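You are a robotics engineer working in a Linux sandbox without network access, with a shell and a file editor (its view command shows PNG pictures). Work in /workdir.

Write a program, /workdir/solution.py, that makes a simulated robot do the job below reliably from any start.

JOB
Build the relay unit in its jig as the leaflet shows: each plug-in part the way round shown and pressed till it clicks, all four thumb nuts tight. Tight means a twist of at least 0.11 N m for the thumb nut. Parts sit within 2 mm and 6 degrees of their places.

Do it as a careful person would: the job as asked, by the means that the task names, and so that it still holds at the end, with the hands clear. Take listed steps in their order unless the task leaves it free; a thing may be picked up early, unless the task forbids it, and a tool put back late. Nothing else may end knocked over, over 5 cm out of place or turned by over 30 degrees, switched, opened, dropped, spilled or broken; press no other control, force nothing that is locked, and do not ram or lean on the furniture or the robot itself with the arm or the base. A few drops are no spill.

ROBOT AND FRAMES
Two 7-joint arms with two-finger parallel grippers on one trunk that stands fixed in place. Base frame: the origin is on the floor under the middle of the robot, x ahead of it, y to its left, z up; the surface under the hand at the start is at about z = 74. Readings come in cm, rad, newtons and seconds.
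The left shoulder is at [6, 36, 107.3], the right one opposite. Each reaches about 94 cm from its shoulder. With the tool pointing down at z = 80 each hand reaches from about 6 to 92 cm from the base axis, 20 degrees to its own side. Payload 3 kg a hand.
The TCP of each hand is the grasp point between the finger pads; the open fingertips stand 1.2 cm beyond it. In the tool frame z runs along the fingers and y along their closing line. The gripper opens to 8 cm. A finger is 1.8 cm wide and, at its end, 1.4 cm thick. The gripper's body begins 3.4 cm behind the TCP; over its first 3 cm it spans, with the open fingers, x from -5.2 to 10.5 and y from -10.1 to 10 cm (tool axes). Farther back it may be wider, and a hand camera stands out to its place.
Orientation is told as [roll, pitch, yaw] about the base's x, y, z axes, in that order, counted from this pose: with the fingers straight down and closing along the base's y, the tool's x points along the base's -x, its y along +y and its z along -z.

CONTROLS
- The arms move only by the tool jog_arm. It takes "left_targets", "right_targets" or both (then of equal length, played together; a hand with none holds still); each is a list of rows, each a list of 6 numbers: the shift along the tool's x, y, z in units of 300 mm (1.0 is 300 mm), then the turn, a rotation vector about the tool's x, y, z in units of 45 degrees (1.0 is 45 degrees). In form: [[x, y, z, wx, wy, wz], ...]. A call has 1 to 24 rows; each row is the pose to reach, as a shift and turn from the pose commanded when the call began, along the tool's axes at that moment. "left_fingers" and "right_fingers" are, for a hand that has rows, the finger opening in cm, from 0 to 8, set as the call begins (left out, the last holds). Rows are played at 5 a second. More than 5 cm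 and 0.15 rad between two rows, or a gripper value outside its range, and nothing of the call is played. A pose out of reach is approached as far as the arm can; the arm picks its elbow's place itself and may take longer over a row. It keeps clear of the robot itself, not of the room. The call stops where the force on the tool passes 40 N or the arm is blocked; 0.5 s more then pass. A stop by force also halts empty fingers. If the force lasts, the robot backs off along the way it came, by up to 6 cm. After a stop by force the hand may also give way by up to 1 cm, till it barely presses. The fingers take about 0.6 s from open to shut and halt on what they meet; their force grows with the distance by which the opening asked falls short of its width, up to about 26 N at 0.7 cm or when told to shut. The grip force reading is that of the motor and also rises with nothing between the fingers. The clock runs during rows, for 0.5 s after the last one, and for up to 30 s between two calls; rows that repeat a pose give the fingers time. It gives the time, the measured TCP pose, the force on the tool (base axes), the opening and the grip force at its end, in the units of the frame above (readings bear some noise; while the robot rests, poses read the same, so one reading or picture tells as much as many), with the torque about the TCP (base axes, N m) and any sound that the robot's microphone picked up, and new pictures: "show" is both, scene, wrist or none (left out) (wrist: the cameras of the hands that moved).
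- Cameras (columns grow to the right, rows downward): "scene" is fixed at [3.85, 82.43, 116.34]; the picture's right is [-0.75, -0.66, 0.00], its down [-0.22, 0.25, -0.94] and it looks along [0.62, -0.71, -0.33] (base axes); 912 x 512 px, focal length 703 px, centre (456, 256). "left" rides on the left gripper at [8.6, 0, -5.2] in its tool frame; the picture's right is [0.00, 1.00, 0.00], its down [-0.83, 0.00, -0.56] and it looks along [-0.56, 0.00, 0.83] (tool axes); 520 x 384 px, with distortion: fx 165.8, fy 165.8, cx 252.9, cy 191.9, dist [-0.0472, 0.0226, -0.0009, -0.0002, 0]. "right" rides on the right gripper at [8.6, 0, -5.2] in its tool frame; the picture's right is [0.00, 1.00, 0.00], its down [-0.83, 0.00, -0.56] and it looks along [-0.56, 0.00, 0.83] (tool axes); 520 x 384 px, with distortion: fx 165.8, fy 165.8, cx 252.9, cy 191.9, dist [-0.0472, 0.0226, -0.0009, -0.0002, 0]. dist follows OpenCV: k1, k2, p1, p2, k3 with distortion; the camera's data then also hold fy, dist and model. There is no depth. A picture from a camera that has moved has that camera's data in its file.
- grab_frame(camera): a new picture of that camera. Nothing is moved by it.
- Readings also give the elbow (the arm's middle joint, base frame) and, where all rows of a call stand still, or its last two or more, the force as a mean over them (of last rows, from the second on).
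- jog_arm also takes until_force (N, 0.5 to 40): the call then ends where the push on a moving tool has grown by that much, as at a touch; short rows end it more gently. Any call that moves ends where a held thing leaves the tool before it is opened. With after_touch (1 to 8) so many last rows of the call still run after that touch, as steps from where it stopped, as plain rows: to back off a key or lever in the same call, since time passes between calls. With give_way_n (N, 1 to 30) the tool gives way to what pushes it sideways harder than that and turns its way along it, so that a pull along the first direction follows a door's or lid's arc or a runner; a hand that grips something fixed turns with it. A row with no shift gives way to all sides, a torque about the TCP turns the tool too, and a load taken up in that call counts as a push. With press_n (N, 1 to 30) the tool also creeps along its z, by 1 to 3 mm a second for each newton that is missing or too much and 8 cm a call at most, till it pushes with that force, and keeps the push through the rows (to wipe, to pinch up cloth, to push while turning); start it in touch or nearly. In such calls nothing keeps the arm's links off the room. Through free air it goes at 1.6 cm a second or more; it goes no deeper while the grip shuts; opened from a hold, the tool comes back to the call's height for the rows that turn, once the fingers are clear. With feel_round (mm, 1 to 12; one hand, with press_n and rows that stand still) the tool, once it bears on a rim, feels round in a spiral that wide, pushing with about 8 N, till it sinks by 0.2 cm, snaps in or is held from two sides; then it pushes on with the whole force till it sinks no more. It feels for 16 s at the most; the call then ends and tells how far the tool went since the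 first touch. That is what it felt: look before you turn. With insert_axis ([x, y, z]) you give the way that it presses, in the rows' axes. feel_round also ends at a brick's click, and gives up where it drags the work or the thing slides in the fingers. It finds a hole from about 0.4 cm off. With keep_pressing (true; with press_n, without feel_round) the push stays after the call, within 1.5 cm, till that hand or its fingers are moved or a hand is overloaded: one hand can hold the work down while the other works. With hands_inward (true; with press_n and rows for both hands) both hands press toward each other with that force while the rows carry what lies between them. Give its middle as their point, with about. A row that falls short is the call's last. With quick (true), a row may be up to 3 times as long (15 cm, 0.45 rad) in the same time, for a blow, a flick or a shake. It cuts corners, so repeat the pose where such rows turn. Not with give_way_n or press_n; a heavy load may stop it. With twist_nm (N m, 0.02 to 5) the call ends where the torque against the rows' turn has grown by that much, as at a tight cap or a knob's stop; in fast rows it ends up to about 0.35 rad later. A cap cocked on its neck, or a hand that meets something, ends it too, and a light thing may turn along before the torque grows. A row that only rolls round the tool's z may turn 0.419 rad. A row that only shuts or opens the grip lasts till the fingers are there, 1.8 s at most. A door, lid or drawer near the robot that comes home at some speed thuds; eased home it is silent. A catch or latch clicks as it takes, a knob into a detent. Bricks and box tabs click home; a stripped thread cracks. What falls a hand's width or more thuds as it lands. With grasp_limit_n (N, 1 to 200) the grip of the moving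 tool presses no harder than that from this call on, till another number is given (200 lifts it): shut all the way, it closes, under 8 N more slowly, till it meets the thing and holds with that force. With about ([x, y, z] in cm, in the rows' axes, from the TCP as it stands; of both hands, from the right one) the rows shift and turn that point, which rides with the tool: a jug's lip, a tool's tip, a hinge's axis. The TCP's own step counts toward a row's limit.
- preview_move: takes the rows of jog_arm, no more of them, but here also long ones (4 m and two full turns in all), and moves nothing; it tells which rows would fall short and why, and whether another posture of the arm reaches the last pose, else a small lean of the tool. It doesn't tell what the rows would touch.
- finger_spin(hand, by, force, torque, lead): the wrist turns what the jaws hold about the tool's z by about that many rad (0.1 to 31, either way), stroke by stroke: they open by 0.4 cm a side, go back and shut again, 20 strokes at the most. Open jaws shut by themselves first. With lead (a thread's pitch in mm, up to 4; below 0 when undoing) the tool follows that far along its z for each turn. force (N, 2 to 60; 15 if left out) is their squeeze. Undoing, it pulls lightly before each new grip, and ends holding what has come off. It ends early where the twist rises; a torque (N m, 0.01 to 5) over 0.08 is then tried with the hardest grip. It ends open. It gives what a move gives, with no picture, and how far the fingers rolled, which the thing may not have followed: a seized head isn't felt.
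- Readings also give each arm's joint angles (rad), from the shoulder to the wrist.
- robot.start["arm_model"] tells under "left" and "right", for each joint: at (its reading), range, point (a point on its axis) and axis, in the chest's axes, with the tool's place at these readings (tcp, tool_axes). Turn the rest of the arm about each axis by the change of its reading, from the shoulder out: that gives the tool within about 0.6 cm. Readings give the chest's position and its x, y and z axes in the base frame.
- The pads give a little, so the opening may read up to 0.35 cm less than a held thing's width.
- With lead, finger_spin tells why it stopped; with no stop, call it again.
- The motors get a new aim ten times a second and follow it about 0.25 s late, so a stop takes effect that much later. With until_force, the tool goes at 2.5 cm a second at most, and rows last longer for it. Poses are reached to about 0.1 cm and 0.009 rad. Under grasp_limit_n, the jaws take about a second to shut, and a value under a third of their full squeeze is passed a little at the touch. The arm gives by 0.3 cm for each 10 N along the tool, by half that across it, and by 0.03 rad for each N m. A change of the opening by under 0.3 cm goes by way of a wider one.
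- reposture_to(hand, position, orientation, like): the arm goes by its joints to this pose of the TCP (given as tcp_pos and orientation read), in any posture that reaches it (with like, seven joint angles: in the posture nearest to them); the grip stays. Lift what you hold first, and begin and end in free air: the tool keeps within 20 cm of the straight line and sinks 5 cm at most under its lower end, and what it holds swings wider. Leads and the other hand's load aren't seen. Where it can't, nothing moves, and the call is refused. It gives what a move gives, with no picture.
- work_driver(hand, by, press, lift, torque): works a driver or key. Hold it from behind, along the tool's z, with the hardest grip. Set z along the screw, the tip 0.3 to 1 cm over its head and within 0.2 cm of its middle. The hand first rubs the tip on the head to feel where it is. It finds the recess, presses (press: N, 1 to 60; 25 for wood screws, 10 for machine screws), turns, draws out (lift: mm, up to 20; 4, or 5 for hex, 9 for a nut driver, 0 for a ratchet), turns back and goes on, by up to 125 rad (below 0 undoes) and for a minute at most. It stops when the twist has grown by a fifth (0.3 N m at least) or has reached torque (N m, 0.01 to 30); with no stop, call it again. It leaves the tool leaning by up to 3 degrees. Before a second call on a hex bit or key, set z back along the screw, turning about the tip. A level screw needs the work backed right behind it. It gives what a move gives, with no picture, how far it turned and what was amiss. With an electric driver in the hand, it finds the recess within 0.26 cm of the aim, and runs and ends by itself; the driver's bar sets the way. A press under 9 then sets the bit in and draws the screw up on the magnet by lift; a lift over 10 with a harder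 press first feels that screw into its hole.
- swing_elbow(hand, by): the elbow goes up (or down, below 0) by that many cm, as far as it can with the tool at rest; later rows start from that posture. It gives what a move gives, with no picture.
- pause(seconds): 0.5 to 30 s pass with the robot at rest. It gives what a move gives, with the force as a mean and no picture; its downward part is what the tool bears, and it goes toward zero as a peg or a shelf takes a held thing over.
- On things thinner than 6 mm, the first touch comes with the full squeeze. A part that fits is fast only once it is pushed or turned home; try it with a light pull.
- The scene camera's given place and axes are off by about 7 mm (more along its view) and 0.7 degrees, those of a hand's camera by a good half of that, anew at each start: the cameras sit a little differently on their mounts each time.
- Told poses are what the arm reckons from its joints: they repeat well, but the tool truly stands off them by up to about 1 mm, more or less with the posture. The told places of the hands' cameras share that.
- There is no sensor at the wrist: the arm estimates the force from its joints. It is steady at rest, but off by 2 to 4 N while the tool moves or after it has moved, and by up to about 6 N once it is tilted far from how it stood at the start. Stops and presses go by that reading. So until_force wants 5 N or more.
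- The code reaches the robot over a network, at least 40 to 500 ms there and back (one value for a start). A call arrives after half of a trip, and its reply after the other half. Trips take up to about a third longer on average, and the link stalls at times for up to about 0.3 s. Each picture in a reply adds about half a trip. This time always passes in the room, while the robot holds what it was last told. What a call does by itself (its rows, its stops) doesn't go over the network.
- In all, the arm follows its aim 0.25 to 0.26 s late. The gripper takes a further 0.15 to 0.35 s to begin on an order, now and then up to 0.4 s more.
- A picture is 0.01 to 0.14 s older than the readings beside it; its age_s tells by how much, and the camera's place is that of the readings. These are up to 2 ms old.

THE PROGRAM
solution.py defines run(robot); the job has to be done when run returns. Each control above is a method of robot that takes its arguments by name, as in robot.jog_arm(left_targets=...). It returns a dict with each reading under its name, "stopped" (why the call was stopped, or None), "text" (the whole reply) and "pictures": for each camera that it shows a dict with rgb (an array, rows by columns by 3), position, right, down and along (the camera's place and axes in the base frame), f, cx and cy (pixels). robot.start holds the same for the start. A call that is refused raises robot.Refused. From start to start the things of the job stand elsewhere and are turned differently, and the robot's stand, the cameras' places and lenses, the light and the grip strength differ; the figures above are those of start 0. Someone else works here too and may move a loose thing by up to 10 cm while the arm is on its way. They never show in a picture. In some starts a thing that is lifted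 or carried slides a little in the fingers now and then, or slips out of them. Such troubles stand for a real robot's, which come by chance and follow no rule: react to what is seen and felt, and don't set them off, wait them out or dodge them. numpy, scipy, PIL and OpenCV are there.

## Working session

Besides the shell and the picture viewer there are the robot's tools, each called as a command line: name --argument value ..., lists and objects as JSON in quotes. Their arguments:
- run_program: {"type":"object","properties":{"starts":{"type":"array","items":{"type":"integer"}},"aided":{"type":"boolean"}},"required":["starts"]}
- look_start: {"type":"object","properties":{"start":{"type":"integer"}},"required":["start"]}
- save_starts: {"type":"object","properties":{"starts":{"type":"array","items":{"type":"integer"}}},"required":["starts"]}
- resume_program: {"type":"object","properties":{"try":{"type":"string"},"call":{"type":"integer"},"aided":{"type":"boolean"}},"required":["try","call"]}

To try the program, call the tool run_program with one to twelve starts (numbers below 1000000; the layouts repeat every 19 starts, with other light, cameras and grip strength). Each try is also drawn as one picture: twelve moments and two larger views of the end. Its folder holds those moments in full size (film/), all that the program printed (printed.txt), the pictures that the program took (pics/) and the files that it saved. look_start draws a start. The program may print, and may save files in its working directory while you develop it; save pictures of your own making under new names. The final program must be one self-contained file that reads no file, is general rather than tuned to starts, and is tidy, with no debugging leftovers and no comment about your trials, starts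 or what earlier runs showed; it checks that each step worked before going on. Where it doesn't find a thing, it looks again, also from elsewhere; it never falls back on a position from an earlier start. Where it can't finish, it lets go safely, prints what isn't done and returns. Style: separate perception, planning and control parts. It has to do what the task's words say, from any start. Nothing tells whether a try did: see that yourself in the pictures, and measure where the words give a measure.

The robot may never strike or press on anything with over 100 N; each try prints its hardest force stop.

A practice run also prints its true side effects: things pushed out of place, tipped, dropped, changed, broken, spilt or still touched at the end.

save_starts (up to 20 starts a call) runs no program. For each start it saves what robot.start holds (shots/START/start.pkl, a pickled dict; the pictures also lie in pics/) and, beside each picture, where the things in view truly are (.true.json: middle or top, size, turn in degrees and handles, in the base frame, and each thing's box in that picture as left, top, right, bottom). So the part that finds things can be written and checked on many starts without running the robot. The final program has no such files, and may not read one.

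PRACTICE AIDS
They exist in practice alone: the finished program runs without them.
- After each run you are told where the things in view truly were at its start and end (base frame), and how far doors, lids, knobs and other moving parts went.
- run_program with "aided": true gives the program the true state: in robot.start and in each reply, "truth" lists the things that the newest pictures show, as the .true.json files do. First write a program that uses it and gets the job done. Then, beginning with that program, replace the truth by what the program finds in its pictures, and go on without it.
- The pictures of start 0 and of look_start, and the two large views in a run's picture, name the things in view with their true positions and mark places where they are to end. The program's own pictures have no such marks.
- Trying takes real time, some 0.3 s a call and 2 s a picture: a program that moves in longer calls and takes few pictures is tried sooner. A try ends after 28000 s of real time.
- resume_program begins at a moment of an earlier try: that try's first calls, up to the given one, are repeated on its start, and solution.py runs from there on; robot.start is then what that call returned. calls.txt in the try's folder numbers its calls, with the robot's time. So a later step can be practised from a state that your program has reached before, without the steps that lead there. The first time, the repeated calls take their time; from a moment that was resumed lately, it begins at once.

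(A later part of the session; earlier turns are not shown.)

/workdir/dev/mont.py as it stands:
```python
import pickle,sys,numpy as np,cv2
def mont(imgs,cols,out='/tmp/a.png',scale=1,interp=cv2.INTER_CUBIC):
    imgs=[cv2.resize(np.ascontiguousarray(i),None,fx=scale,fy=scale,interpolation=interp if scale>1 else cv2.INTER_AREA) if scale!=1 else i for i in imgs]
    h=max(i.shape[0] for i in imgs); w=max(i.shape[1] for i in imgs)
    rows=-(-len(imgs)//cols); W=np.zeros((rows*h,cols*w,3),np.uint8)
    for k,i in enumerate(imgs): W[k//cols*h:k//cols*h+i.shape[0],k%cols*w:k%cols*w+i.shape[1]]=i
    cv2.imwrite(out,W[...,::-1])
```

```bash
cd /workdir; cat src/e_scene.py; cat src/j_job.py
```

```text
@dataclass(eq=False)
class Part:
    """A part, the seat that it is fitted in, and the close pictures of it where it lies."""
    kind: Kind
    pose: np.ndarray
    seat: tuple = None
    views: tuple = ()

    @property
    def middle(self):
        return carry(self.pose, self.kind.shape.middle)

    @property
    def placed(self):
        return self.kind.shape, self.pose


class Scene:
    """What is where, which parts have gone astray, where an arm had a mishap, and which drags were tried."""

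    def __init__(self, jig):
        self.leaflet, self.parts, self.lost, self.mishaps, self.drags = None, [], [], [], []
        self.anchor(jig)

    def anchor(self, jig):
        self.jig = shift(*jig[:3, 3]) @ turn(Z, heading(jig[:, 0]))
        self.bench = self.jig @ shift(z=-BASE_HEIGHT)

    def things(self, *without):
        """Shape and pose of everything but the given parts; the bench top comes first."""
        return [*((shape, self.bench @ place) for shape, place in FURNITURE), (JIG, self.jig),
                *((shape, self.leaflet @ place) for shape, place in LEAFLET_BULK if self.leaflet is not None),
                *(part.placed for part in self.parts if part not in without)]

    def loose(self, kind=None):
        return [part for part in self.parts if part.seat is None and kind in (None, part.kind)]

    def fitted(self, kind=None):
        return [part for part in self.parts if part.seat is not None and kind in (None, part.kind)]

    def latched(self):
        return [part for part in self.fitted() if part.kind.clicks]

    def open_seats(self, kind):
        return [seat for seat in kind.seats if seat not in [part.seat for part in self.fitted(kind)]]

    def missing(self, kind):
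        return len(self.open_seats(kind)) - len(self.loose(kind))

    @property
    def clutter_top(self):
        """A level above all parts whose places are not known; a lost plate may lie on the tips of the studs."""
        return self.bench[2, 3] + (10.3 if self.missing(MAIN_BOARD) or self.missing(GUARD_COVER) else 5.3)

    def discover(self, views, around=None):
        """Adds the missing parts that the pictures show, on the whole bench or around a point, and gives them."""
        known = len(self.parts)
        low, high = np.array([BENCH_LEFT, BENCH_FRONT, 0.3]), np.array([BENCH_RIGHT, BENCH_BACK, 4.2])
        if around is not None:
            x, y, _ = carry(inverse(self.bench), around)
            low[:2], high = np.maximum(low[:2], (x - 18, y - 18)), np.r_[np.minimum(high[:2], (x + 18, y + 18)), 8.5]
        for plates in (True, False):
            kinds = [kind for kind in BUILD_ORDER if kind.is_plate == plates and self.missing(kind)]
            ballot = kinds and Ballot(views, self.things(), self.bench, low, high)
            for kind in sorted(kinds, key=lambda each: len(each.telltales)):
                self.parts += [Part(kind, sighting.pose) for sighting in
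                               find_parts(views, ballot, kind, self.missing(kind), self.things())]
        return self.parts[known:]

    def discover_on_studs(self, views, kind):
        """Adds the missing spacers or nuts that the pictures show on the studs, and gives them."""
        parts = [Part(kind, self.jig @ shift(*seat)) for seat in self.open_seats(kind) if kind.is_round]
        parts = [part for part in parts if self.shows(views, part)][:self.missing(kind)]
        self.parts += parts
        return parts

    def lose(self, part, since=None):
        """Notes where to look for a part: at its last place, and along its way from an earlier one."""
        way = (part.pose if since is None else since)[:2, 3] - part.pose[:2, 3]
        self.parts.remove(part)
        self.lost += [(part.kind, np.r_[part.middle[:2] + share * way, self.bench[2, 3] + 1])
                      for share in np.linspace(0, 1, 1 + int(np.ceil((length(way) - 6) / 20)))]

    def confirm(self, views, part):
        """Refines a loose part's pose from close pictures, and tells how sure it is that the part is there.

        Where they show it on the same spot but another way round, its earlier pictures have a say too.
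        """
        kind, others = part.kind, self.things(part)
        anchor = kind.shape.solids[kind.telltales[0]].centre
        spot = carry(part.pose, anchor)
        sighting = recognise(views, kind, spot, anchor, others, [part.pose])
        earlier = part.views[-8:] if length(carry(sighting.pose, anchor) - spot) < 0.5 else ()
        if earlier and separation(nearest_twin(kind, sighting.pose, part.pose), part.pose)[1] > 45:
            joint = recognise([*earlier, *views], kind, spot, anchor, others, [part.pose, sighting.pose])
            sighting = joint if joint.quality > sighting.quality - 0.15 else sighting
        if sighting.quality > LIKELY:
            part.pose, part.views = sighting.pose, (*earlier, *views)
        return sighting.quality

    def doubt(self, point):
        """Gives up the poses of the loose parts round a point, so that they are looked for anew."""
        for part in self.loose():
            if length(part.middle - point) < 12:
                self.lose(part)

    def seat_under(self, part):
        """The open seat that a part stands in or just over, or None."""
        offsets = {seat: part.pose[:3, 3] - carry(self.jig, seat) for seat in self.open_seats(part.kind)}
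        return next((seat for seat, offset in offsets.items()
                     if length(offset[:2]) < 0.6 and abs(offset[2]) < 0.7 and lean(part.pose) < 20), None)

    def shows(self, views, part, enough=LIKELY, within=None):
        """Whether the pictures show a part within so many cm and degrees of the pose that it is thought to have."""
        fit = fit_pose(views, *part.placed, (5, 3, 2, 1.5), stiffness_of(0.15, 2), self.things(part))
        within = within or (0.25, 1.2 if part.kind.is_plate else 5)
        return fit.support > enough and np.less(separation(fit.pose, part.pose), within).all()

    def lacks(self, view, part):
        """Whether a picture has a clear sight of a part's place, and the part is not there."""
        in_sight = view.sees(carry(part.pose, [part.kind.handle.centre]), self.things(part)).all()
        return in_sight and not self.shows([view], part, 0.3, (0.25, 6))

    def mark_fitted(self, part, seat):
        part.seat, part.pose = seat, nearest_twin(part.kind, self.jig @ shift(*seat), part.pose)

    def seat_pose(self, views, part, seat):
        """Where the pictures put a seat: sockets go by the board, all else by the base and its studs."""
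        carrier = self.fitted(MAIN_BOARD)[0] if part.kind.clicks else None
        shape, place = carrier.placed if carrier else (JIG, self.jig)
        others = [each for each in self.things(carrier) if each[0] is not JIG]
        fit = fit_pose(views, shape, place, (4, 2.5, 1.5, 1.5), stiffness_of(0.08, 0.15), others)
        return (fit.pose if fit.support > 0.45 else place) @ shift(*seat) @ shift(z=-BOARD_TOP if carrier else 0)


# =============================================================================================
# The job
# =============================================================================================

TABLE_HEIGHT = 74.0
MOST_MOVES, MOST_DEAD_ENDS = 30, 4
OVERVIEWS = [shift(56, 10, 106) @ turn(Y, 15) @ DOWN, shift(60, -4, 104) @ turn(Y, 22) @ DOWN,
             shift(58, 22, 110) @ turn(Z, -30) @ turn(Y, 10) @ DOWN]
# For the right hand, and mirrored for the left: point on the bench, distance, yaw and pitch of the tool.
JIG_SHOTS = [(0, 0, 22, 0, -5), (0, 4, 22, 130, 20), (0, 3, 22, -50, 25)]
BENCH_SHOTS = [(8, -22, 26, 40, 30), (32, -18, 26, 100, 20), (30, 20, 26, 0, 15), (42, 2, 26, 20, 25)]
CLOSER_SHOTS = [(x, y, 19, yaw, 25)
                for x, ys, yaw in ((4, (-28, -14, 0, 12), 70), (18, (26, 12, -4, -20, -32), -20),
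                                   (32, (-28, -12, 4, 20), 60), (46, (24, 6, -12, -28), 0))
                for y in ys]


class Job:
    """Finds the things, and fits one kind of part after another."""

    def __init__(self, robot):
        self.link = Link(robot)
        self.cameras = {side: Camera(Arm(self.link, side)) for side in ('left', 'right')}
        self.reaches = [camera.arm.reach for camera in self.cameras.values()]
        self.scene, self.hands = None, {}

    def hand(self, side):
        """The hand of one side, with the other one out of its way."""
        for other in self.hands.values():
            if other.arm.side != side:
                other.park()
        return self.hands[side]

    def hand_near(self, point):
        return self.hand('left' if point[1] > 0 else 'right')

    def find_workplace(self):
        """Finds the jig and the leaflet from high above. Gives the picture that shows them."""
        camera, other = self.cameras['left'], self.cameras['right'].arm
        other.swing_to(rest_pose(other))
        for tool in OVERVIEWS:
            camera.arm.swing_to(tool)
            view = camera.look()
            fit = find_jig([view], TABLE_HEIGHT)
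            if fit.support > LIKELY:
                self.scene = Scene(fit.pose)
                view.gains = mat_gains(view, self.scene.bench, self.scene.things(), view.gains)
                self.scene.leaflet = find_leaflet([view], self.scene.bench, [])
                self.hands = {side: Hand(each, self.scene) for side, each in self.cameras.items()}
                return view
        raise Setback('the jig is nowhere to be seen')

    def shoot(self, side, shots):
        hand = self.hand(side)
        mirror = -hand.arm.reach.sign
        views = [hand.look_at(carry(self.scene.bench, (mirror * x, y, 1)), distance, mirror * yaw, pitch)
                 for x, y, distance, yaw, pitch in shots]
        return [view for view in views if view]

    def survey(self):
        """Looks over the whole bench, sets both cameras true on the jig, and finds the parts."""
        overview = self.find_workplace()
        views = [overview, *(view for side in self.hands for view in self.shoot(side, JIG_SHOTS + BENCH_SHOTS))]
        jigs = {}
        for side, camera in self.cameras.items():
            camera.mount, jigs[side] = calibrate([view for view in views if view.side == side], self.scene.jig)
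        self.scene.anchor(np.mean(list(jigs.values()), 0))
        for side, camera in self.cameras.items():
            camera.arm.add_bias(self.scene.jig[:3, 3] - jigs[side][:3, 3])
        for view in views:
            view.move_by(self.cameras[view.side].arm.bias)
        self.scene.leaflet = find_leaflet([overview], self.scene.bench, [])
        self.scene.discover(views)

    def look_round(self, point, distance):
        return self.hand_near(point).look_round(point, distance)

    def make_sure(self, parts):
        """Takes a closer look at parts that were found anew, and forgets those that turn out not to be there."""
        for part in parts:
            views = self.look_round(part.middle, 11 + part.kind.shape.radius)
            if views and self.scene.confirm(views, part) < LIKELY:
                self.scene.parts.remove(part)

    def search(self, kind):
        """Looks for parts where they were lost and then, for those needed now, on the unit and all over the bench."""
        scene = self.scene
        places, scene.lost = [*scene.lost, (kind, carry(scene.jig, 2 * Z))], []
        for distance, (wanted, point) in itertools.product((20, 15, 28), places):
            if scene.missing(wanted):
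                views = self.look_round(point, distance)
                self.make_sure(scene.discover_on_studs(views, kind))
                self.make_sure(scene.discover(views, point))
        for shots, side in itertools.product((JIG_SHOTS + BENCH_SHOTS, CLOSER_SHOTS), self.hands):
            if scene.missing(kind):
                self.make_sure(scene.discover(self.shoot(side, shots)))

    def open_catches(self):
        """How many more plug-in parts count as fitted than are latched, going by the sounds."""
        return len(self.scene.latched()) - self.link.snaps + self.link.pops

    def mend_catches(self):
        """After a pop, presses the plug-in parts till one snaps in again; one that has left its socket is lost."""
        scene, centre = self.scene, carry(self.scene.jig, 3 * Z)
        hand = self.hand_near(centre)
        views = hand.look_round(centre, 16)
        astray = [part for part in scene.latched() if self.open_catches() > 0
                  and not (scene.shows(views, part, within=(0.4, 8)) and hand.press_in(part))]
        for part in astray if self.open_catches() > 0 else ():
            scene.lose(part)
        self.link.pops -= max(self.open_catches(), 0)

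    def reclaim_seated(self, kind):
        """Counts a part found in its seat as fitted: a spacer, or a plug-in part if a snap is unaccounted for."""
        may_be_home = kind is LONG_SPACER or kind.clicks and self.open_catches() < 0
        for part in self.scene.loose(kind) if may_be_home else ():
            seat = self.scene.seat_under(part)
            if seat:
                self.scene.mark_fitted(part, seat)
                return True
        return False

    def drag_free(self, kind):
        """Draws a part that can't be gripped towards the open. Either way, parts are then looked for anew."""
        scene = self.scene
        scene.mishaps.clear()
        drag = plan_drag(scene, self.reaches, scene.loose(kind))
        if drag is None:
            for part in scene.loose(kind):
                scene.lose(part)
            raise DeadEnd(f'no {kind.name} is found where it can be taken')
        scene.drags.append((drag.part.middle, drag.way))
        try:
            self.hand(drag.side).drag(drag)
        finally:
            scene.lose(drag.part)

    def advance(self, kind):
        """Makes one move towards fitting a part of this kind."""
        self.search(kind)
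        if self.reclaim_seated(kind):
            return
        transfer = plan_transfer(self.scene, self.reaches, self.scene.loose(kind))
        if transfer is None:
            self.drag_free(kind)
            return
        handling = Handling(self.hand(transfer.side), transfer)
        try:
            handling.run()
        except Setback as setback:
            handling.recover(setback)
            raise

    def next_kind(self):
        return next(filter(self.scene.open_seats, BUILD_ORDER), None)

    def fit_one_more(self):
        count, dead_ends = len(self.scene.fitted()), 0
        for _ in range(MOST_MOVES):
            try:
                self.empty_hands()
                if self.open_catches() > 0 and self.scene.open_seats(GUARD_COVER):
                    self.mend_catches()
                self.advance(self.next_kind())
            except Setback as setback:
                print(f'Setback: {setback}.')
                dead_ends += isinstance(setback, DeadEnd)
            if len(self.scene.fitted()) > count:
                return
            if dead_ends == MOST_DEAD_ENDS:
                break
        raise Setback(f'a {self.next_kind().name} could not be fitted')

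    def build(self):
        while self.next_kind():
            self.fit_one_more()
        if self.open_catches() > 0:
            raise Setback('a plug-in part was heard to come loose under the cover')

    def left_to_do(self):
        counts = {kind.name: len(self.scene.open_seats(kind) if self.scene else kind.seats) for kind in BUILD_ORDER}
        return ', '.join(f'{count} x {name}' for name, count in counts.items() if count) or 'none'

    def empty_hands(self):
        for hand in self.hands.values():
            hand.put_down_here()

    def stand_clear(self):
        for step in (self.empty_hands, *(hand.park for hand in self.hands.values())):
            with contextlib.suppress(Setback):
                step()


def run(robot):
    job = Job(robot)
    try:
        job.survey()
        job.build()
        print('The relay unit is built.')
    except Setback as setback:
        print(f'Stopped: {setback}. Not fitted: {job.left_to_do()}.')
    finally:
        job.stand_clear()
```

```bash
cd /workdir; cat src/g_grips.py
```

```text
FINGERTIP, RELEASE_SLACK = 1.2, 0.4
# Fingers that let go spring this much wider for a moment, and can knock a part out of its catch.
RELEASE_SWING = 1.5
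# Places of the fingertips on a handle: how deep they reach, and how far beside its middle.
FEW_PLACES = tuple(itertools.product((1.5, 1.2, 0.9, 0.75, 0.6, 0.4), (0, -0.4, 0.4, -0.8, 0.8, -1.2, 1.2)))
ALL_PLACES = tuple(itertools.product(np.arange(30, -16, -1) / 20, np.arange(-8, 9) / 5))
MOST_MISHAPS = 3
NOWHERE = np.inf, None, None
PAD_POINTS = np.array([(x, 0, 0.33 + z) for x in spread(0.8, 0.2) for z in spread(0.87, 0.1)])


@dataclass(eq=False)
class Grip:
    """A way to hold a part: the tool's pose in the part's frame, and how deep the fingers reach."""
    tool: np.ndarray
    width: float
    depth: float
    cost: float
    is_square: bool = True


@dataclass
class Transfer:
    """A plan to take a part to its seat or, with no seat, to a spot where it is easier to grip."""
    side: str
    part: Part
    grip: Grip
    goal: np.ndarray
    cost: float
    seat: tuple = None


@dataclass
class Drag:
    """A plan to draw a part, with the tip of a finger, out of a place where it can't be gripped."""
    side: str
    part: Part
    tool: np.ndarray
    opening: float
    way: np.ndarray
    cost: float


def grip_yaws(kind):
    return range(0, 360, 15 if kind.is_round else 90)


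@functools.lru_cache(None)
def grips(kind, yaw, pitch, places=FEW_PLACES):
    """The ways to hold a part's handle from one direction, the firmest first."""
    if kind.is_round and yaw:
        return [replace(grip, tool=turn(Z, yaw) @ grip.tool) for grip in grips(kind, 0, pitch, places)]
    half = kind.handle.half[[1, 0, 2] if yaw % 180 == 90 else [0, 1, 2]]
    handle, facing, result = shift(*kind.handle.centre) @ turn(Z, yaw), turn(Y, pitch) @ DOWN, []
    surface = (half / np.maximum(abs(facing[:3, 2]), 1e-6)).min()
    for depth, aside in places:
        local = facing @ shift(aside, 0, depth - surface - FINGERTIP)
        pad = abs(carry(local, PAD_POINTS))
        contact = np.mean((pad < half).all(1) * (4 * (pad[:, 0] < 0.2) if kind.is_round else 1))
        off_axis = aside and (kind.is_plate or kind.is_round and abs(np.cos(np.radians(pitch))) > 0.8)
        if contact > 0.06 and depth <= 2 * surface + 0.01 and not off_axis:
            result.append(Grip(handle @ local, 2 * half[1], max(depth, 0.4), 0.8 / contact + abs(aside)))
    if kind.is_plate:
        plate = Bulk([(Shape([solid for solid in kind.shape.solids if solid is not kind.handle], 50), shift())])
        result = [grip for grip in result if finger_bulk(round(grip.width + 1.4, 1)).gap(grip.tool, plate) > 0.18]
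    return sorted(result, key=lambda grip: grip.cost)


def body_points(part):
    """Points that fill a small part, or the handle of a plate."""
    body = Bulk([(Shape([part.kind.handle], 50) if part.kind.is_plate else part.kind.shape, shift())])
    points = np.array(list(itertools.product(*(np.linspace(low, high, int((high - low) / 0.14) + 2)
                                               for low, high in zip(body.low, body.high)))))
    return carry(part.pose, points[body.distances(points).min(0) < 0.01])


def rough_grips(part, reach):
    """Grips of any sort, also askew or off centre, that can fetch a part from a tight or far place."""
    points, cell = body_points(part), 0.2
    square = heading(min(part.pose[:3, 2::-1].T, key=lambda axis: round(abs(axis[2]), 1)))
    for yaw, pitch in itertools.product(range(0, 360, 15), range(-56, 57, 8)):
        frame = shift(*points.mean(0)) @ turn(Z, square + yaw) @ turn(Y, pitch) @ DOWN
        local = carry(inverse(frame), points)
        places = itertools.product((1.5, 1.1, 0.8, 0.55), (0, -0.6, 0.6, -1.2, 1.2, -1.8, 1.8))
        for depth, aside in places if reach.posture(frame @ shift(z=-2)).is_feasible() else ():
            tip = local[:, 2].min() + depth
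            band = local[(abs(local[:, 0] - aside) < 0.95) & (local[:, 2] < tip)]
            contact = len(np.unique(np.floor(band[:, ::2] / cell) @ (1, 100))) * cell ** 2 / 3.5
            for sweep in () if contact < 0.18 else (0,) if aside else (0, -1, 1, -2, 2):
                low, high = band[:, 1].min(), band[:, 1].max()
                tool = frame @ shift(aside, (low + high) / 2 + sweep, tip - FINGERTIP)
                cost = 0.8 / contact + abs(aside) + 2 * abs(sweep) + abs(pitch) / 15 + abs(wrapped(4 * yaw)) / 40
                if high - low + 2 * abs(sweep) < 7.5:
                    yield Grip(inverse(part.pose) @ tool, high - low + 2 * abs(sweep), depth, cost, False)


def clears_level(tool, opening, level):
    """Whether the whole hand stays above a level."""
    return ((HAND_BULK.points @ tool[2, :3]).min() + tool[2, 3] > level + 0.4
            and (finger_bulk(round(opening, 1)).points @ tool[2, :3]).min() + tool[2, 3] > level + 0.12)


def on_level(kind, place):
    """The pose, turned like place, in which a part touches the level z = 0 over the origin."""
    rotation = pose(place[:3, :3])
    x, y, _ = carry(rotation, kind.shape.middle)
    return shift(-x, -y, -Bulk([(kind.shape, rotation)]).low[2]) @ rotation


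@functools.lru_cache(None)
def turning_grips(kind, upwards):
    """The grips that can turn a part that lies with this axis upwards a quarter towards upright.

    The hand leans one way to take the part and the other way to set it down. Each grip comes with
    the part's pose at the set-down; a nut, too flat for the whole quarter, tips the rest by itself.
    """
    on_head, result = upwards[2] < 0, []
    yaws = [yaw for yaw in grip_yaws(kind) if abs(turn(Z, yaw)[:3, 1] @ upwards) < 0.1 and yaw % 30 == 0]
    for yaw, sign in itertools.product(yaws, SIDES):
        def tilted(degrees):
            return on_level(kind, turn(Y, -sign * (degrees + 90 * on_head)) @ turn(Z, -yaw))

        lying, options = tilted(90), []
        for short, pitch in itertools.product((0, 8, 16) if kind is THUMB_NUT else (0,), range(30, 61, 3)):
            rest = tilted(short)
            workable = (grip for grip in grips(kind, yaw, sign * (pitch + 90 * on_head), ALL_PLACES)
                        if all(clears_level(place @ grip.tool, grip.width, 0) for place in (lying, rest)))
            options += [(replace(grip, cost=grip.cost + short / 8 + abs(pitch - 45) / 20), rest)
                        for grip in itertools.islice(workable, int(lying[2, :3] @ upwards > 0.9))]
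        result += sorted(options, key=lambda option: option[0].cost)[:3]
    return [(grip, rest) for grip, rest in result if all(grip.cost < other.cost + 3 for other, _ in result)]


def lift_for(scene, part):
    """How far to lift a part when it is taken; one among the studs has to come right off them."""
    low = Bulk([part.placed]).low[2]
    is_over_jig = (abs(carry(inverse(scene.jig), part.middle)[:2]) < JIG.high[:2]).all()
    return max(scene.jig[2, 3] + STUD_HEIGHT + 0.7 - low, 2) if is_over_jig else 3.5


def remembering(function):
    """Keeps a function's results for the poses, its first argument, that it has been asked about."""
    results = {}

    def remembered(place, *more):
        key = (*place.round(3).ravel(), *more)
        if key not in results:
            results[key] = function(place, *more)
        return results[key]
    return remembered


class GripJudge:
    """Tells how awkward poses of one hand are among the things; inf where it lacks room or reach."""

    def __init__(self, reach, scene, *without, is_choosy=False):
        self.reach, self.scene, self.clearance = reach, scene, Clearance(reach, scene.things(*without))
        self.latched, self.knock_cost = [Bulk([part.placed]) for part in scene.latched()], np.inf if is_choosy else 6
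        self.unit = Bulk([(JIG, scene.jig), *(part.placed for part in scene.fitted())])

    def arm_cost(self, tool, slack=0.0):
        room = np.inf
        for each in (tool, tool @ shift(z=-3.5), shift(z=4) @ tool):
            room = min(room, self.clearance.of_arm(each, 1.2))
            if room < 0.25 - slack:
                return np.inf
        near = 2 + lean(tool @ DOWN) / 5, 25
        mishaps = sum(weight for side, place, weight in self.scene.mishaps
                      if side == self.reach.side and np.less(separation(place, tool), near).all())
        strain = 2 * ramp(room, 1.2, 0.25) + self.reach.posture(tool).strain
        return strain + 3 * mishaps if mishaps < MOST_MISHAPS else np.inf

    def finger_room(self, tool, opening):
        if clears_level(tool, opening, self.scene.bench[2, 3] - 0.25) and self.reach.posture(tool).is_feasible():
            return min(self.clearance.of_fingers(tool @ shift(z=-back), opening, 0.6) for back in (0, 1.5))
        return -1.0

    def could_clamp_unit(self, tool, width):
        """Whether the fingers, shutting from a width, could catch hold of the unit that is being built."""
        return any(finger_bulk(opening).gap(tool, self.unit, 0.1) < 0 for opening in range(int(width) + 1))

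    def opening_for(self, tool, width):
        """The widest handy opening with which to come down round a part."""
        enough = min(self.finger_room(tool, width + 0.5) - 0.03, 0.25)
        slack = next((each for each in (1.4, 0.9) if self.finger_room(tool, width + each) > enough), 0.5)
        return min(width + slack, 8.0)

    def pick_cost(self, tool, width, slack=0.0):
        room = self.finger_room(tool, width + 0.5)
        cost = self.arm_cost(tool, slack) + ramp(room, 0.35, 0.1) if room > 0.1 - slack else np.inf
        return cost + ramp(self.opening_for(tool, width) - width, 1.4, 0.5) if np.isfinite(cost) else cost

    def put_cost(self, tool, width, slack=0.0):
        room = self.finger_room(tool, width + RELEASE_SLACK)
        if room <= 0.08 - slack:
            return np.inf
        sprung = finger_bulk(round(width + RELEASE_SWING, 1))
        knocks = sum(self.knock_cost for bulk in self.latched if sprung.gap(tool, bulk, 0.1) < 0.05)
        return self.arm_cost(tool, slack) + ramp(room, 0.4, 0.1) + knocks


class TransferPlanner:
    """Works out how to take one part, and bring it to a seat or set it down somewhere else.

    A choosy planner seats it only with the hand about upright, and with no finger close to a latched part.
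    """

    def __init__(self, reaches, scene, part, ignore=(), is_choosy=False):
        self.scene, self.part, self.kind, self.is_choosy = scene, part, part.kind, is_choosy
        self.judges = [GripJudge(reach, scene, part, *ignore, is_choosy=is_choosy) for reach in reaches]
        self.seat_cost, self.onward_cost = remembering(self.seat_cost), remembering(self.onward_cost)

    def cheapest(self, choices, destination, limit, patience=6):
        """The best of each arm's first workable choices; each is a grip and more to find its destination."""
        best = None
        for judge in self.judges:
            workable, far_side = 0, ramp(-judge.reach.sign * self.part.middle[1], -10, 30)
            for grip, *more in sorted(choices(judge), key=lambda choice: choice[0].cost):
                if grip.cost + far_side >= limit or workable >= (patience if best else 5 * patience):
                    break
                tool = self.part.pose @ grip.tool
                cost = grip.cost + far_side + judge.pick_cost(tool, grip.width)
                if np.isinf(cost) or not grip.is_square and judge.could_clamp_unit(tool, grip.width):
                    continue
                workable += 1
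                extra, goal, seat = destination(judge, grip, *more) if cost < limit else NOWHERE
                if cost + extra < limit and self.has_way(judge, grip, goal, seat):
                    best = Transfer(judge.reach.side, self.part, grip, goal, cost + extra, seat)
                    limit = best.cost - 0.05
        return best

    def has_way(self, judge, grip, goal, seat):
        """Whether the arm can carry the part to its goal."""
        ends = [shift(z=rise) @ place @ grip.tool for rise, place in (
            (lift_for(self.scene, self.part), self.part.pose), (2.5 + self.kind.entry * bool(seat), goal))]
        load = Bulk([(self.kind.shape, inverse(grip.tool))])
        return any(judge.clearance.routes(*ends, grip.width, load, self.scene.clutter_top))

    def seat_grips(self):
        most_lean = 0 if self.kind is THUMB_NUT else 40 if self.kind.is_plate else 10 if self.is_choosy else 20
        return sorted((replace(grip, cost=grip.cost + abs(pitch) / 5)
                       for pitch in range(-most_lean, most_lean + 1, 10) for yaw in grip_yaws(self.kind)
                       for grip in grips(self.kind, yaw, pitch)
                       if grip.cost < (2.6 if pitch or grip.depth < 1 else 3.4)),
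                      key=lambda grip: grip.cost)

    def seat_cost(self, tool, judge, width):
        passed = ([tool @ turn(Z, roll) for roll in (-60, 60)] if self.kind is THUMB_NUT
                  else [shift(z=self.kind.entry) @ tool])
        cost = judge.put_cost(tool, width)
        return cost + sum(map(judge.arm_cost, passed)) / 2 if np.isfinite(cost) else cost

    def best_seat(self, judge, grip):
        spins = range(0, 360, 15 if self.kind.is_round else 180 if self.kind.symmetries else 360)
        goals = [(self.scene.jig @ shift(*seat) @ turn(Z, spin), seat)
                 for seat in self.scene.open_seats(self.kind) for spin in spins]
        return min(((self.seat_cost(goal @ grip.tool, judge, grip.width), goal, seat) for goal, seat in goals),
                   key=lambda option: option[0])

    def seating_holds(self):
        """For each arm and each heading of the hand, the best grip with which it gets the part into a seat."""
        holds = {}
        for grip, judge in itertools.product(self.seat_grips, self.judges):
            key = judge, round(heading(grip.tool[:3, 1])) % 360
            if key[1] % 90 == 0 and key not in holds and np.isfinite(self.best_seat(judge, grip)[0]):
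                holds[key] = judge, grip
        return list(holds.values())

    def turning_holds(self, judge, place):
        return [(grip, rest) for grip, rest in turning_grips(self.kind, upward_axis(place))
                if judge.reach.posture(place @ grip.tool).is_easy]

    def onward_cost(self, place):
        """How awkward it is to take the part from a pose for the next step towards its seat."""
        holds = self.seating_holds if lean(place) < 45 else [
            (judge, grip) for judge in self.judges for grip, _ in self.turning_holds(judge, place)]
        holds = sorted(holds, key=lambda hold: hold[0].reach.posture(place @ hold[1].tool).strain)
        costs = (judge.pick_cost(place @ grip.tool, grip.width) for judge, grip in holds)
        return next(filter(np.isfinite, costs), np.inf)

    def free_spots(self):
        """Points on the bench in front of the jig that have room for the part, and how unhandy each is."""
        radius = self.kind.shape.radius
        places = np.array([(x, y, 0) for x in range(-39, 43, 3) for y in range(-31, -11, 3)], float)
        places = places[places[:, 1] - radius > BENCH_FRONT]
        spots = carry(self.scene.bench, places)
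        room = Bulk(self.scene.things(self.part)[1:]).distances(spots + 0.3 * Z).min(0) - radius
        costs = length(places - (0, -19, 0)) / 12 + np.maximum(3 - room, 0)
        return [(spots[k], costs[k] - costs.min()) for k in np.argsort(costs) if room[k] > 0.3]

    def set_down(self, judge, grip, rest, for_good=False):
        """A free pose on the bench for the part, turned like rest but for its heading, and what it costs.

        Unless it is left there for good, the next step towards its seat must be possible from there.
        """
        rest, best, tried = turn(Z, -heading((rest @ grip.tool)[:3, 1])) @ rest, NOWHERE, 0
        for (spot, cost), yaw in itertools.product(self.free_spots, range(0, 360, 30)):
            if cost > best[0] - 0.2 or tried > (250 if best is NOWHERE else 25):
                break
            goal = shift(*spot) @ turn(Z, yaw) @ rest
            posture = judge.reach.posture(goal @ grip.tool)
            if posture.is_easy and cost + posture.strain < best[0] - 0.2:
                cost += 0 if for_good else self.onward_cost(
                    shift(*spot) @ on_level(self.kind, usual_twin(self.kind, levelled(goal))))
                tried += np.isfinite(cost)
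                cost += judge.put_cost(goal @ grip.tool, grip.width) if cost < best[0] else 0
                best = (cost, goal, None) if cost < best[0] else best
        return best

    def to_seat(self, limit):
        """The best transfer straight to an open seat, if one costs less than the limit."""
        choices = [(grip,) for grip in self.seat_grips if lean(self.part.pose) < 50]
        return self.cheapest(lambda judge: choices, self.best_seat, limit, len(choices))

    def to_upright(self, limit, for_good=False):
        """The best transfer that stands the part upright in the open; one on its head is laid on its side."""
        kind, place = self.kind, self.part.pose

        def choices(judge):
            if upward_axis(place)[2] < 1:
                yield from self.turning_holds(judge, place)
            for yaw, pitch in itertools.product(grip_yaws(kind), range(-54, 55, 6)) if lean(place) < 60 else ():
                facing = place @ turn(Z, yaw) @ turn(Y, pitch)
                cost = (lean(facing) + abs(pitch)) / 30 + 6 * abs(facing[2, 1])
                yield from ((replace(grip, cost=grip.cost + cost), upright) for grip in grips(kind, yaw, pitch)
                            if lean(facing) < 62 and clears_level(upright @ grip.tool, grip.width, 0))

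        upright = on_level(kind, shift())
        return self.cheapest(choices, functools.partial(self.set_down, for_good=for_good), limit)

    def to_open(self, limit, for_good=False):
        """The best transfer that lays the part in the open, on the side that it lies on."""
        rest = on_level(self.kind, levelled(self.part.pose))

        def choices(judge):
            return [(grip, rest) for grip in rough_grips(self.part, judge.reach)
                    if clears_level(rest @ grip.tool, grip.width, 0)]

        return self.cheapest(choices, functools.partial(self.set_down, for_good=for_good), limit)


ONWARD = TransferPlanner.to_seat, TransferPlanner.to_upright, TransferPlanner.to_open
ASIDE = [functools.partial(method, for_good=True) for method in ONWARD[1:]]


def in_the_way(scene, part, place):
    """The loose parts that a part would meet between a pose and 6 cm above it."""
    bulk = Bulk([(part.kind.shape, shift())])
    return [other for other in scene.loose() if other is not part and length(other.middle - place[:3, 3]) < 24
            and any(bulk.gap(shift(z=rise) @ place, Bulk([other.placed]), 0.5) < -0.03
                    for rise in np.arange(0.5, 6, 0.35))]


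def plan_transfer(scene, reaches, parts):
    """The next move towards fitting one of these loose parts, or None. It may move another part aside."""
    def first_possible(movers, methods, ignore=(), is_choosy=False):
        planners = [TransferPlanner(reaches, scene, part, ignore, is_choosy) for part in movers]
        for method in methods:
            best = None
            for planner in planners:
                if method not in ONWARD[1:] or planner.seating_holds:
                    best = method(planner, best.cost if best else np.inf) or best
            if best:
                return best
        return None

    transfer = first_possible(parts, ONWARD, is_choosy=True) or first_possible(parts, ONWARD)
    if transfer:
        blocking = [other for place in (transfer.part.pose, transfer.goal)
                    for other in in_the_way(scene, transfer.part, place)]
        return first_possible(blocking, ASIDE) or transfer
    if not parts:
        return None
    places = [*(part.middle for part in parts), *carry(scene.jig, scene.open_seats(parts[0].kind))]
    near = {other: Bulk([other.placed]).distances(places).min() for other in scene.loose()}
    blocking = [other for other in sorted(near, key=near.get, reverse=True) if near[other] < 13]
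    if not first_possible(parts, ONWARD, blocking):
        return None
    for other in list(blocking):
        if first_possible(parts, ONWARD, [each for each in blocking if each is not other]):
            blocking.remove(other)
    return first_possible(blocking, ASIDE)


def ways_out(scene, part):
    """Free level shifts of a part that have not been tried from where it lies, those into most room first."""
    body, others = Bulk([(part.kind.shape, shift())]), Bulk(scene.things(part))
    directions = np.array([turn(Z, bearing)[:3, 0] for bearing in range(0, 360, 15)])
    ring = part.middle + 0.3 * Z + np.vstack([directions * (part.kind.shape.radius + more) for more in (0.3, 1.3)])
    tried = [way for start, way in scene.drags if length(start - part.middle) < 0.7]
    ways = []
    for direction in directions:
        if all(unit(way) @ direction < 0.8 for way in tried):
            ways += itertools.takewhile(lambda way: body.gap(shift(*way + 0.25 * Z) @ part.pose, others, 0.1) > -0.15,
                                        (distance * direction for distance in np.arange(0.5, 3.1, 0.5)))
    return sorted((way for way in ways if length(way) > 0.9),
                  key=lambda way: -np.clip(others.distances(ring + way).min(0), 0, 0.6).mean() - 0.01 * length(way))


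def drags_along(judge, part, way):
    """The ways in which one hand can bear on a part with a fingertip, and has room to draw it along."""
    points = body_points(part)

    def top_under(tip):
        return points[(abs(carry(inverse(tip), points)[:, :2]) < (0.85, 0.62)).all(1), 2].max(initial=0)

    for x, y, yaw in itertools.product((0, -0.6, 0.6), (0, -0.6, 0.6), range(0, 360, 30)):
        tip = shift(*part.middle[:2] + (x, y)) @ turn(Z, yaw) @ DOWN
        level = top_under(tip)
        # Downhill, the fingertip would lose touch with the part.
        for opening in (0, 4, 8) if top_under(shift(*0.5 * unit(way)) @ tip) > level - 0.08 else ():
            tool = shift(z=level) @ tip @ shift(0, opening / 2 + 0.68, -FINGERTIP)
            stages = [shift(*share * way - 0.2 * Z) @ tool for share in (0, 1, 0.33, 0.67)]
            if all(judge.finger_room(stage, opening) > 0.12 for stage in stages):
                cost = sum(judge.arm_cost(stage) - 4 * judge.finger_room(stage, opening) for stage in stages[:2])
                yield Drag(judge.reach.side, part, tool, opening, way, cost + np.hypot(x, y))


def plan_drag(scene, reaches, parts):
    """A drag for one of these loose parts that is too hemmed in for any grip, or None."""
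    for part in parts:
        planner = TransferPlanner(reaches, scene, part)
        if not part.kind.is_plate and not any(method(planner, np.inf) for method in ASIDE):
            for way in ways_out(scene, part)[:30]:
                drags = [drag for judge in planner.judges for drag in drags_along(judge, part, way)
                         if np.isfinite(drag.cost)]
                if drags:
                    return min(drags, key=lambda drag: drag.cost)
    return None
```

```bash
cd /workdir; cat dev/lib.py | head -80; ls runs | tail -30; ls runs/042_start15; grep -n "" runs/042_start15/log.txt | sed -n '/#350/,+40p' | cut -c1-220 | head -70
```

```text
import sys,glob,pickle,json,time,os
os.environ.setdefault('OPENBLAS_NUM_THREADS','1')
sys.path.insert(0,'/workdir/dev')
from mont import mont
for _f in sorted(glob.glob('/workdir/src/*.py')): exec(compile(open(_f).read(),_f,'exec'))
np.set_printoptions(precision=3,suppress=True,linewidth=170)
def overlay(view,items,zoom=4,pad=12,others=(),size=None):
    px=np.vstack([view.project(carry(p,s.corners)) for s,p in items])
    lo=np.clip(px.min(0)-pad,0,view.size-8).astype(int); hi=np.maximum(np.clip(px.max(0)+pad,0,view.size).astype(int),lo+8)
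    if size: zoom=size/max(hi-lo)
    im=cv2.resize(view.raw[lo[1]:hi[1],lo[0]:hi[0]],None,fx=zoom,fy=zoom,interpolation=cv2.INTER_CUBIC)
    for s,p in items:
        e=visible_edges(view,s,p,others)
        if e is None: continue
        for q in e[1]:
            c=((q-lo+.5)*zoom-.5); cv2.circle(im,(int(c[0]*8),int(c[1]*8)),5,(255,0,255),-1,cv2.LINE_AA,3)
    return im[::-1,::-1].copy()
def shape_fit(groups,make,par,free,mounts,iters=(4,3,2,1.5,1.5),fit_mount=False,vsd=(.05,.1),verbose=True,psd=[2,2,2,.3,.3,.3]):
    """groups: list of [views,pose]; joint fit of poses, per-view error, shape parameters, mounts"""
    par=dict(par); cams=sorted(mounts); V=[(g,v) for g in range(len(groups)) for v in groups[g][0]]
    dv=np.zeros((len(V),6)); n=6*len(groups)+6*len(cams)+6*len(V)+len(free); o1=6*len(groups); o2=o1+6*len(cams); o3=o2+6*len(V)
    for reach in iters:
        sh=make(par); alt=[make(dict(par,**{k:par[k]+1e-2})) for k in free]; J=[];O=[];W=[]
        for i,(g,v) in enumerate(V):
            key=getattr(v,'key',v.side)
            v.pose=v.told@mounts[key]@from_step(dv[i]); P=groups[g][1]
            m=match_edges(v,sh,P,reach)
            if m is None: continue
            j=np.zeros((len(m.points),n)); j[:,6*g:6*g+6]=leverage(m,P); c=cams.index(key)
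            j[:,o1+6*c:o1+6*c+6]=j[:,o2+6*i:o2+6*i+6]=-leverage(m,v.pose)
            loc=carry(inverse(P),m.points); u=(loc-sh.centres[m.solids])/sh.halves[m.solids]
            for k,a in enumerate(alt): j[:,o3+k]=(((a.centres[m.solids]+u*a.halves[m.solids]-loc)/1e-2)*(m.slopes@P[:3,:3])).sum(1)
            J.append(j);O.append(m.offsets);W.append(m.weights)
        J=np.vstack(J);O=np.concatenate(O);W=np.concatenate(W)
        sd=np.r_[list(psd)*len(groups),([.4]*3+[.01]*3 if fit_mount else [1e-6]*6)*len(cams),([vsd[0]]*3+[np.radians(vsd[1])]*3)*len(V),[.3]*len(free)]
        pull=np.zeros(n); pull[o2:o3]=-dv.ravel()
        st,inf=robust_solve(J,O,W,np.diag(sd**-2.),pull,.5*reach)
        for g in range(len(groups)): groups[g][1]=groups[g][1]@from_step(st[6*g:6*g+6])
        for c,k in enumerate(cams): mounts[k]=mounts[k]@from_step(st[o1+6*c:o1+6*c+6])
        dv+=st[o2:o3].reshape(-1,6)
        for k,f in enumerate(free): par[f]+=st[o3+k]
    e=np.sqrt(np.diag(np.linalg.inv(inf)))
    if verbose: print('res %.3f'%(1.48*np.median(abs(O-J@st)[W>.2])),' '.join('%s=%.3f(%.0f)'%(f,par[f],1000*e[o3+k]) for k,f in enumerate(free)))
    return par,dv
def survey(k):
    return pickle.load(open(sorted(glob.glob('/workdir/runs/01[0-2]_start%d/shots.pkl'%k))[-1],'rb'))
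LAYOUTS=sorted(int(p.split('start')[1].split('/')[0]) for p in glob.glob('/workdir/runs/01[0-2]_start*/shots.pkl'))
def survey_views(k,cal=True):
    d=survey(k); out=[]; jigs={}; furn=[(s,d['bench']@p) for s,p in FURNITURE[1:]]+[(JIG,d['bench']@shift(z=1.2))]
    C=pickle.load(open('/tmp/cal.pkl','rb')) if cal else None
    for side in ('left','right'):
        ss=[s for s in d['shots'] if s['cam']==side]
        off=np.mean([s['position']-(s['T']@HAND_CAMERA)[:3,3] for s in ss],0)
        for s in ss:
            v=View(s,side,s['w'],off,C[k,side][0] if cal else np.eye(4)); v.name=s['name']; v.gains=mat_gains(v,d['bench'],furn); out.append(v)
        if cal: jigs[side]=C[k,side][1]
    truth={}
    for s in d['shots']:
        for t in s['truth']: truth[t['name'],round(t['centre'][0]),round(t['centre'][1])]=t
    return out,(jigs if cal else d['bench']),list(truth.values())
NAMES={'relay':'plug-in relay','spacer':'long spacer'}
def world(k):
    vs,jigs,truth=survey_views(k); jig=jigs['left']; jig=shift(*jig[:2,3],75.2)@turn(Z,heading(jig[:,0])); b=jig@shift(z=-1.2)
    for v in vs: v.pose=v.told=jig@inverse(jigs[v.side])@v.pose
    L=find_leaflet([vs[i] for i in (0,6,13)],b,[]); world.leaflet=L
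    return vs,b,[(s,b@p) for s,p in FURNITURE]+[(JIG,jig)]+[(s,L@p) for s,p in LEAFLET_BULK],truth
def crop(v,c,r,size=200):
    q=v.project(c); n=r*v.focal[0]/((c-v.eye)@v.pose[:3,2]); g=np.stack(np.meshgrid(*[np.linspace(n,-n,size)]*2),-1)+q
    return np.clip(cv2.remap(v.raw,np.float32(g),None,cv2.INTER_CUBIC)*v.gains,0,255).astype(np.uint8)
KINDS={k.name:k for k in BUILD_ORDER}
def rview(run,i):
    d,s,truth=pickle.load(open('/workdir/runs/%s/v/%03d.pkl'%(run,i),'rb')); v=View.__new__(View); v.__dict__.update(d); v.truth=truth; sc=None
    if s: sc=Scene(s[0]); sc.leaflet=s[1]; sc.parts=[Part(KINDS[n],p,q) for n,p,q in s[2]]
    v.scene=sc; return v
038_start82
039_start21
039_start34
039_start47
039_start76
040_start1
040_start10
040_start12
040_start13
040_start14
040_start17
040_start18
040_start23
040_start3
040_start5
040_start7
040_start8
041_start23
042_start11
042_start13
042_start15
042_start16
042_start17
042_start19
042_start2
042_start20
042_start3
042_start4
042_start6
042_start9
calls.txt
film
film.png
log.txt
pics
printed.txt
solution.py
v
291:   #350 t592 jog_ar l 6  [59.69, 0.33, 83.15] F [-0.2, -0.8, -0.4] Mz -0.09 w 3.3 0.1   
292:== logic card after call 350, t 592 real 845
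293:  PLAN left logic card [55.81 17.54 76.3 ] lean 0 -> (3.6, -0.8) cost 0.9 depth 1.50 w 0.70 tilts [0, 0] 1s
294:   #352 t597 jog_ar l 19 {'left_fingers': 2.1} [62.95, 17.55, 84.03] F [-0.3, -0.6, 0.1] Mz -0.28 w 2.1 0.0   
295:   #355 t599 jog_ar l 7 {'left_fingers': 2.1} [55.76, 17.53, 80.99] F [-1.1, -1.8, -0.2] Mz -0.24 w 2.1 0.0   
296:  confirm v [74, 75] q0.80 s0.80 [-0.03 -0.04 -0.03 -0.    0.11 -0.15] [55.78 17.57 76.26] lean 0 mark 0.00
297:   #357 t602 jog_ar l 2 {'left_fingers': 2.1} [55.85, 17.54, 79.54] F [-1.4, -2.6, 1.6] Mz -0.02 w 2.1 0.0   
298:   #358 t604 jog_ar l 7 {'until_force': 8} [55.83, 17.57, 77.49] F [-0.2, -2.3, 1.1] Mz -0.13 w 2.1 0.1   
299:   #359 t605 jog_ar l 1 {'left_fingers': 0.0} [55.83, 17.58, 77.5] F [-0.2, -2.2, 1.7] Mz -0.14 w 0.63 33.7   
300:   #360 t607 jog_ar l 5  [55.82, 17.56, 80.98] F [-0.7, -0.9, -0.9] Mz -0.23 w 0.63 33.1   
301:   #362 t610 jog_ar l 19  [57.15, 7.69, 87.02] F [-1.0, -4.2, 1.6] Mz 0.04 w 0.0 24.9 stopped in row 9 (left hand): the held thing left the tool; the commanded pose is now the measured one  
302:   #363 t610 jog_ar l 1 {'left_fingers': 0.0} [57.22, 8.01, 86.99] F [-0.7, -1.8, 0.7] Mz 0.09 w 0.0 25.1   
303:   #364 t612 jog_ar l 1 {'left_fingers': 1.0} [57.22, 8.01, 87.0] F [-1.0, -1.5, 0.6] Mz 0.09 w 0.99 0.1   
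304:!! Setback: stopped in row 9 (left hand): the held thing left the tool.
305:== logic card after call 364, t 612 real 863
306:   #366 t614 jog_ar l 11 {'left_fingers': 8.0} [56.66, 7.84, 86.71] F [-1.3, -1.9, 0.6] Mz -0.11 w 8.01 0.1   
307:   #369 t618 jog_ar l 15 {'left_fingers': 8.0} [60.53, 6.22, 86.11] F [-0.3, -2.1, 0.6] Mz 0.0 w 8.01 0.0   
308:   #372 t623 jog_ar l 17 {'left_fingers': 8.0} [57.41, 8.62, 86.69] F [-1.3, -2.8, -0.2] Mz -0.07 w 8.01 0.1   
309:  discover [76, 77, 78] [] missing ['logic card']
310:   #375 t640 jog_ar l 24 {'left_fingers': 8.0} [55.32, 17.28, 86.81] F [0.1, -2.0, -2.0] Mz -0.1 w 8.01 0.1   
311:   #376 t640 jog_ar l 1 {'left_fingers': 8.0} [55.33, 17.27, 86.73] F [0.4, -2.6, -1.2] Mz -0.24 w 8.01 0.1   
312:   #379 t644 jog_ar l 15 {'left_fingers': 8.0} [59.06, 15.69, 86.1] F [-0.7, -1.3, 2.1] Mz -0.01 w 8.01 0.1   
313:   #382 t649 jog_ar l 17 {'left_fingers': 8.0} [56.03, 18.1, 86.69] F [-0.1, -1.2, -0.1] Mz 0.05 w 8.01 0.0   
314:  discover [79, 80, 81] [] missing ['logic card']
315:   #385 t662 jog_ar l 24  [37.94, 57.98, 102.04] F [-1.3, -2.5, -0.6] Mz -0.1 w 8.01 0.1   
316:   #387 t668 jog_ar r 21 {'right_fingers': 8.0} [59.72, -5.69, 88.6] F [-0.6, 0.6, 1.3] Mz -0.12 w 7.95 0.1   
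317:   #390 t671 jog_ar r 15 {'right_fingers': 8.0} [63.62, -4.0, 88.2] F [-0.5, 0.2, 2.1] Mz -0.01 w 7.95 0.0   
318:   #393 t676 jog_ar r 17 {'right_fingers': 8.0} [60.5, -6.47, 88.76] F [-0.9, -0.8, 1.7] Mz 0.01 w 7.95 0.0   
319:  discover [82, 83, 84] [] missing ['logic card']
320:   #396 t683 jog_ar r 23  [38.04, -58.01, 101.98] F [-0.5, 0.1, 1.6] Mz -0.18 w 7.95 0.0   
321:   #398 t688 jog_ar l 21 {'left_fingers': 8.0} [58.58, 8.81, 82.19] F [-0.8, -2.2, 0.4] Mz -0.18 w 8.01 0.0   
322:   #401 t692 jog_ar l 15 {'left_fingers': 8.0} [60.48, 6.05, 84.09] F [-0.8, 0.0, 1.2] Mz 0.18 w 8.01 0.0   
323:   #404 t696 jog_ar l 17 {'left_fingers': 8.0} [56.7, 6.65, 82.18] F [-1.3, -1.4, -0.9] Mz -0.04 w 8.01 0.0   
324:  discover [85, 86, 87] [('logic card', [56.1, 19.6, 75.0], 94)] missing []
325:   #407 t704 jog_ar l 24 {'left_fingers': 8.0} [56.84, 19.95, 83.4] F [0.1, -3.4, -0.7] Mz -0.12 w 8.01 0.0   
326:   #408 t705 jog_ar l 1 {'left_fingers': 8.0} [56.81, 20.06, 83.52] F [0.2, -3.4, 0.1] Mz -0.04 w 8.01 0.0   
327:   #411 t709 jog_ar l 15 {'left_fingers': 8.0} [59.5, 17.61, 82.52] F [-0.6, -0.9, 2.9] Mz 0.1 w 8.01 0.0   
328:   #414 t713 jog_ar l 17 {'left_fingers': 8.0} [55.82, 18.79, 83.46] F [0.3, -1.2, 0.5] Mz 0.07 w 8.01 0.1   
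329:  confirm v [88, 89, 90] q0.49 s0.67 [-0.17  0.06  0.02 -0.58  4.28 -1.15] [56.14 19.61 74.94] lean 90 mark 0.00
330:   #417 t722 jog_ar l 24 {'left_fingers': 8.0} [56.99, 18.3, 82.22] F [-0.5, -2.2, 0.5] Mz -0.06 w 8.01 0.1   
331:   #418 t723 jog_ar l 1 {'left_fingers': 8.0} [57.0, 18.3, 82.23] F [-0.5, -1.9, 0.3] Mz 0.05 w 8.01 0.1   
```

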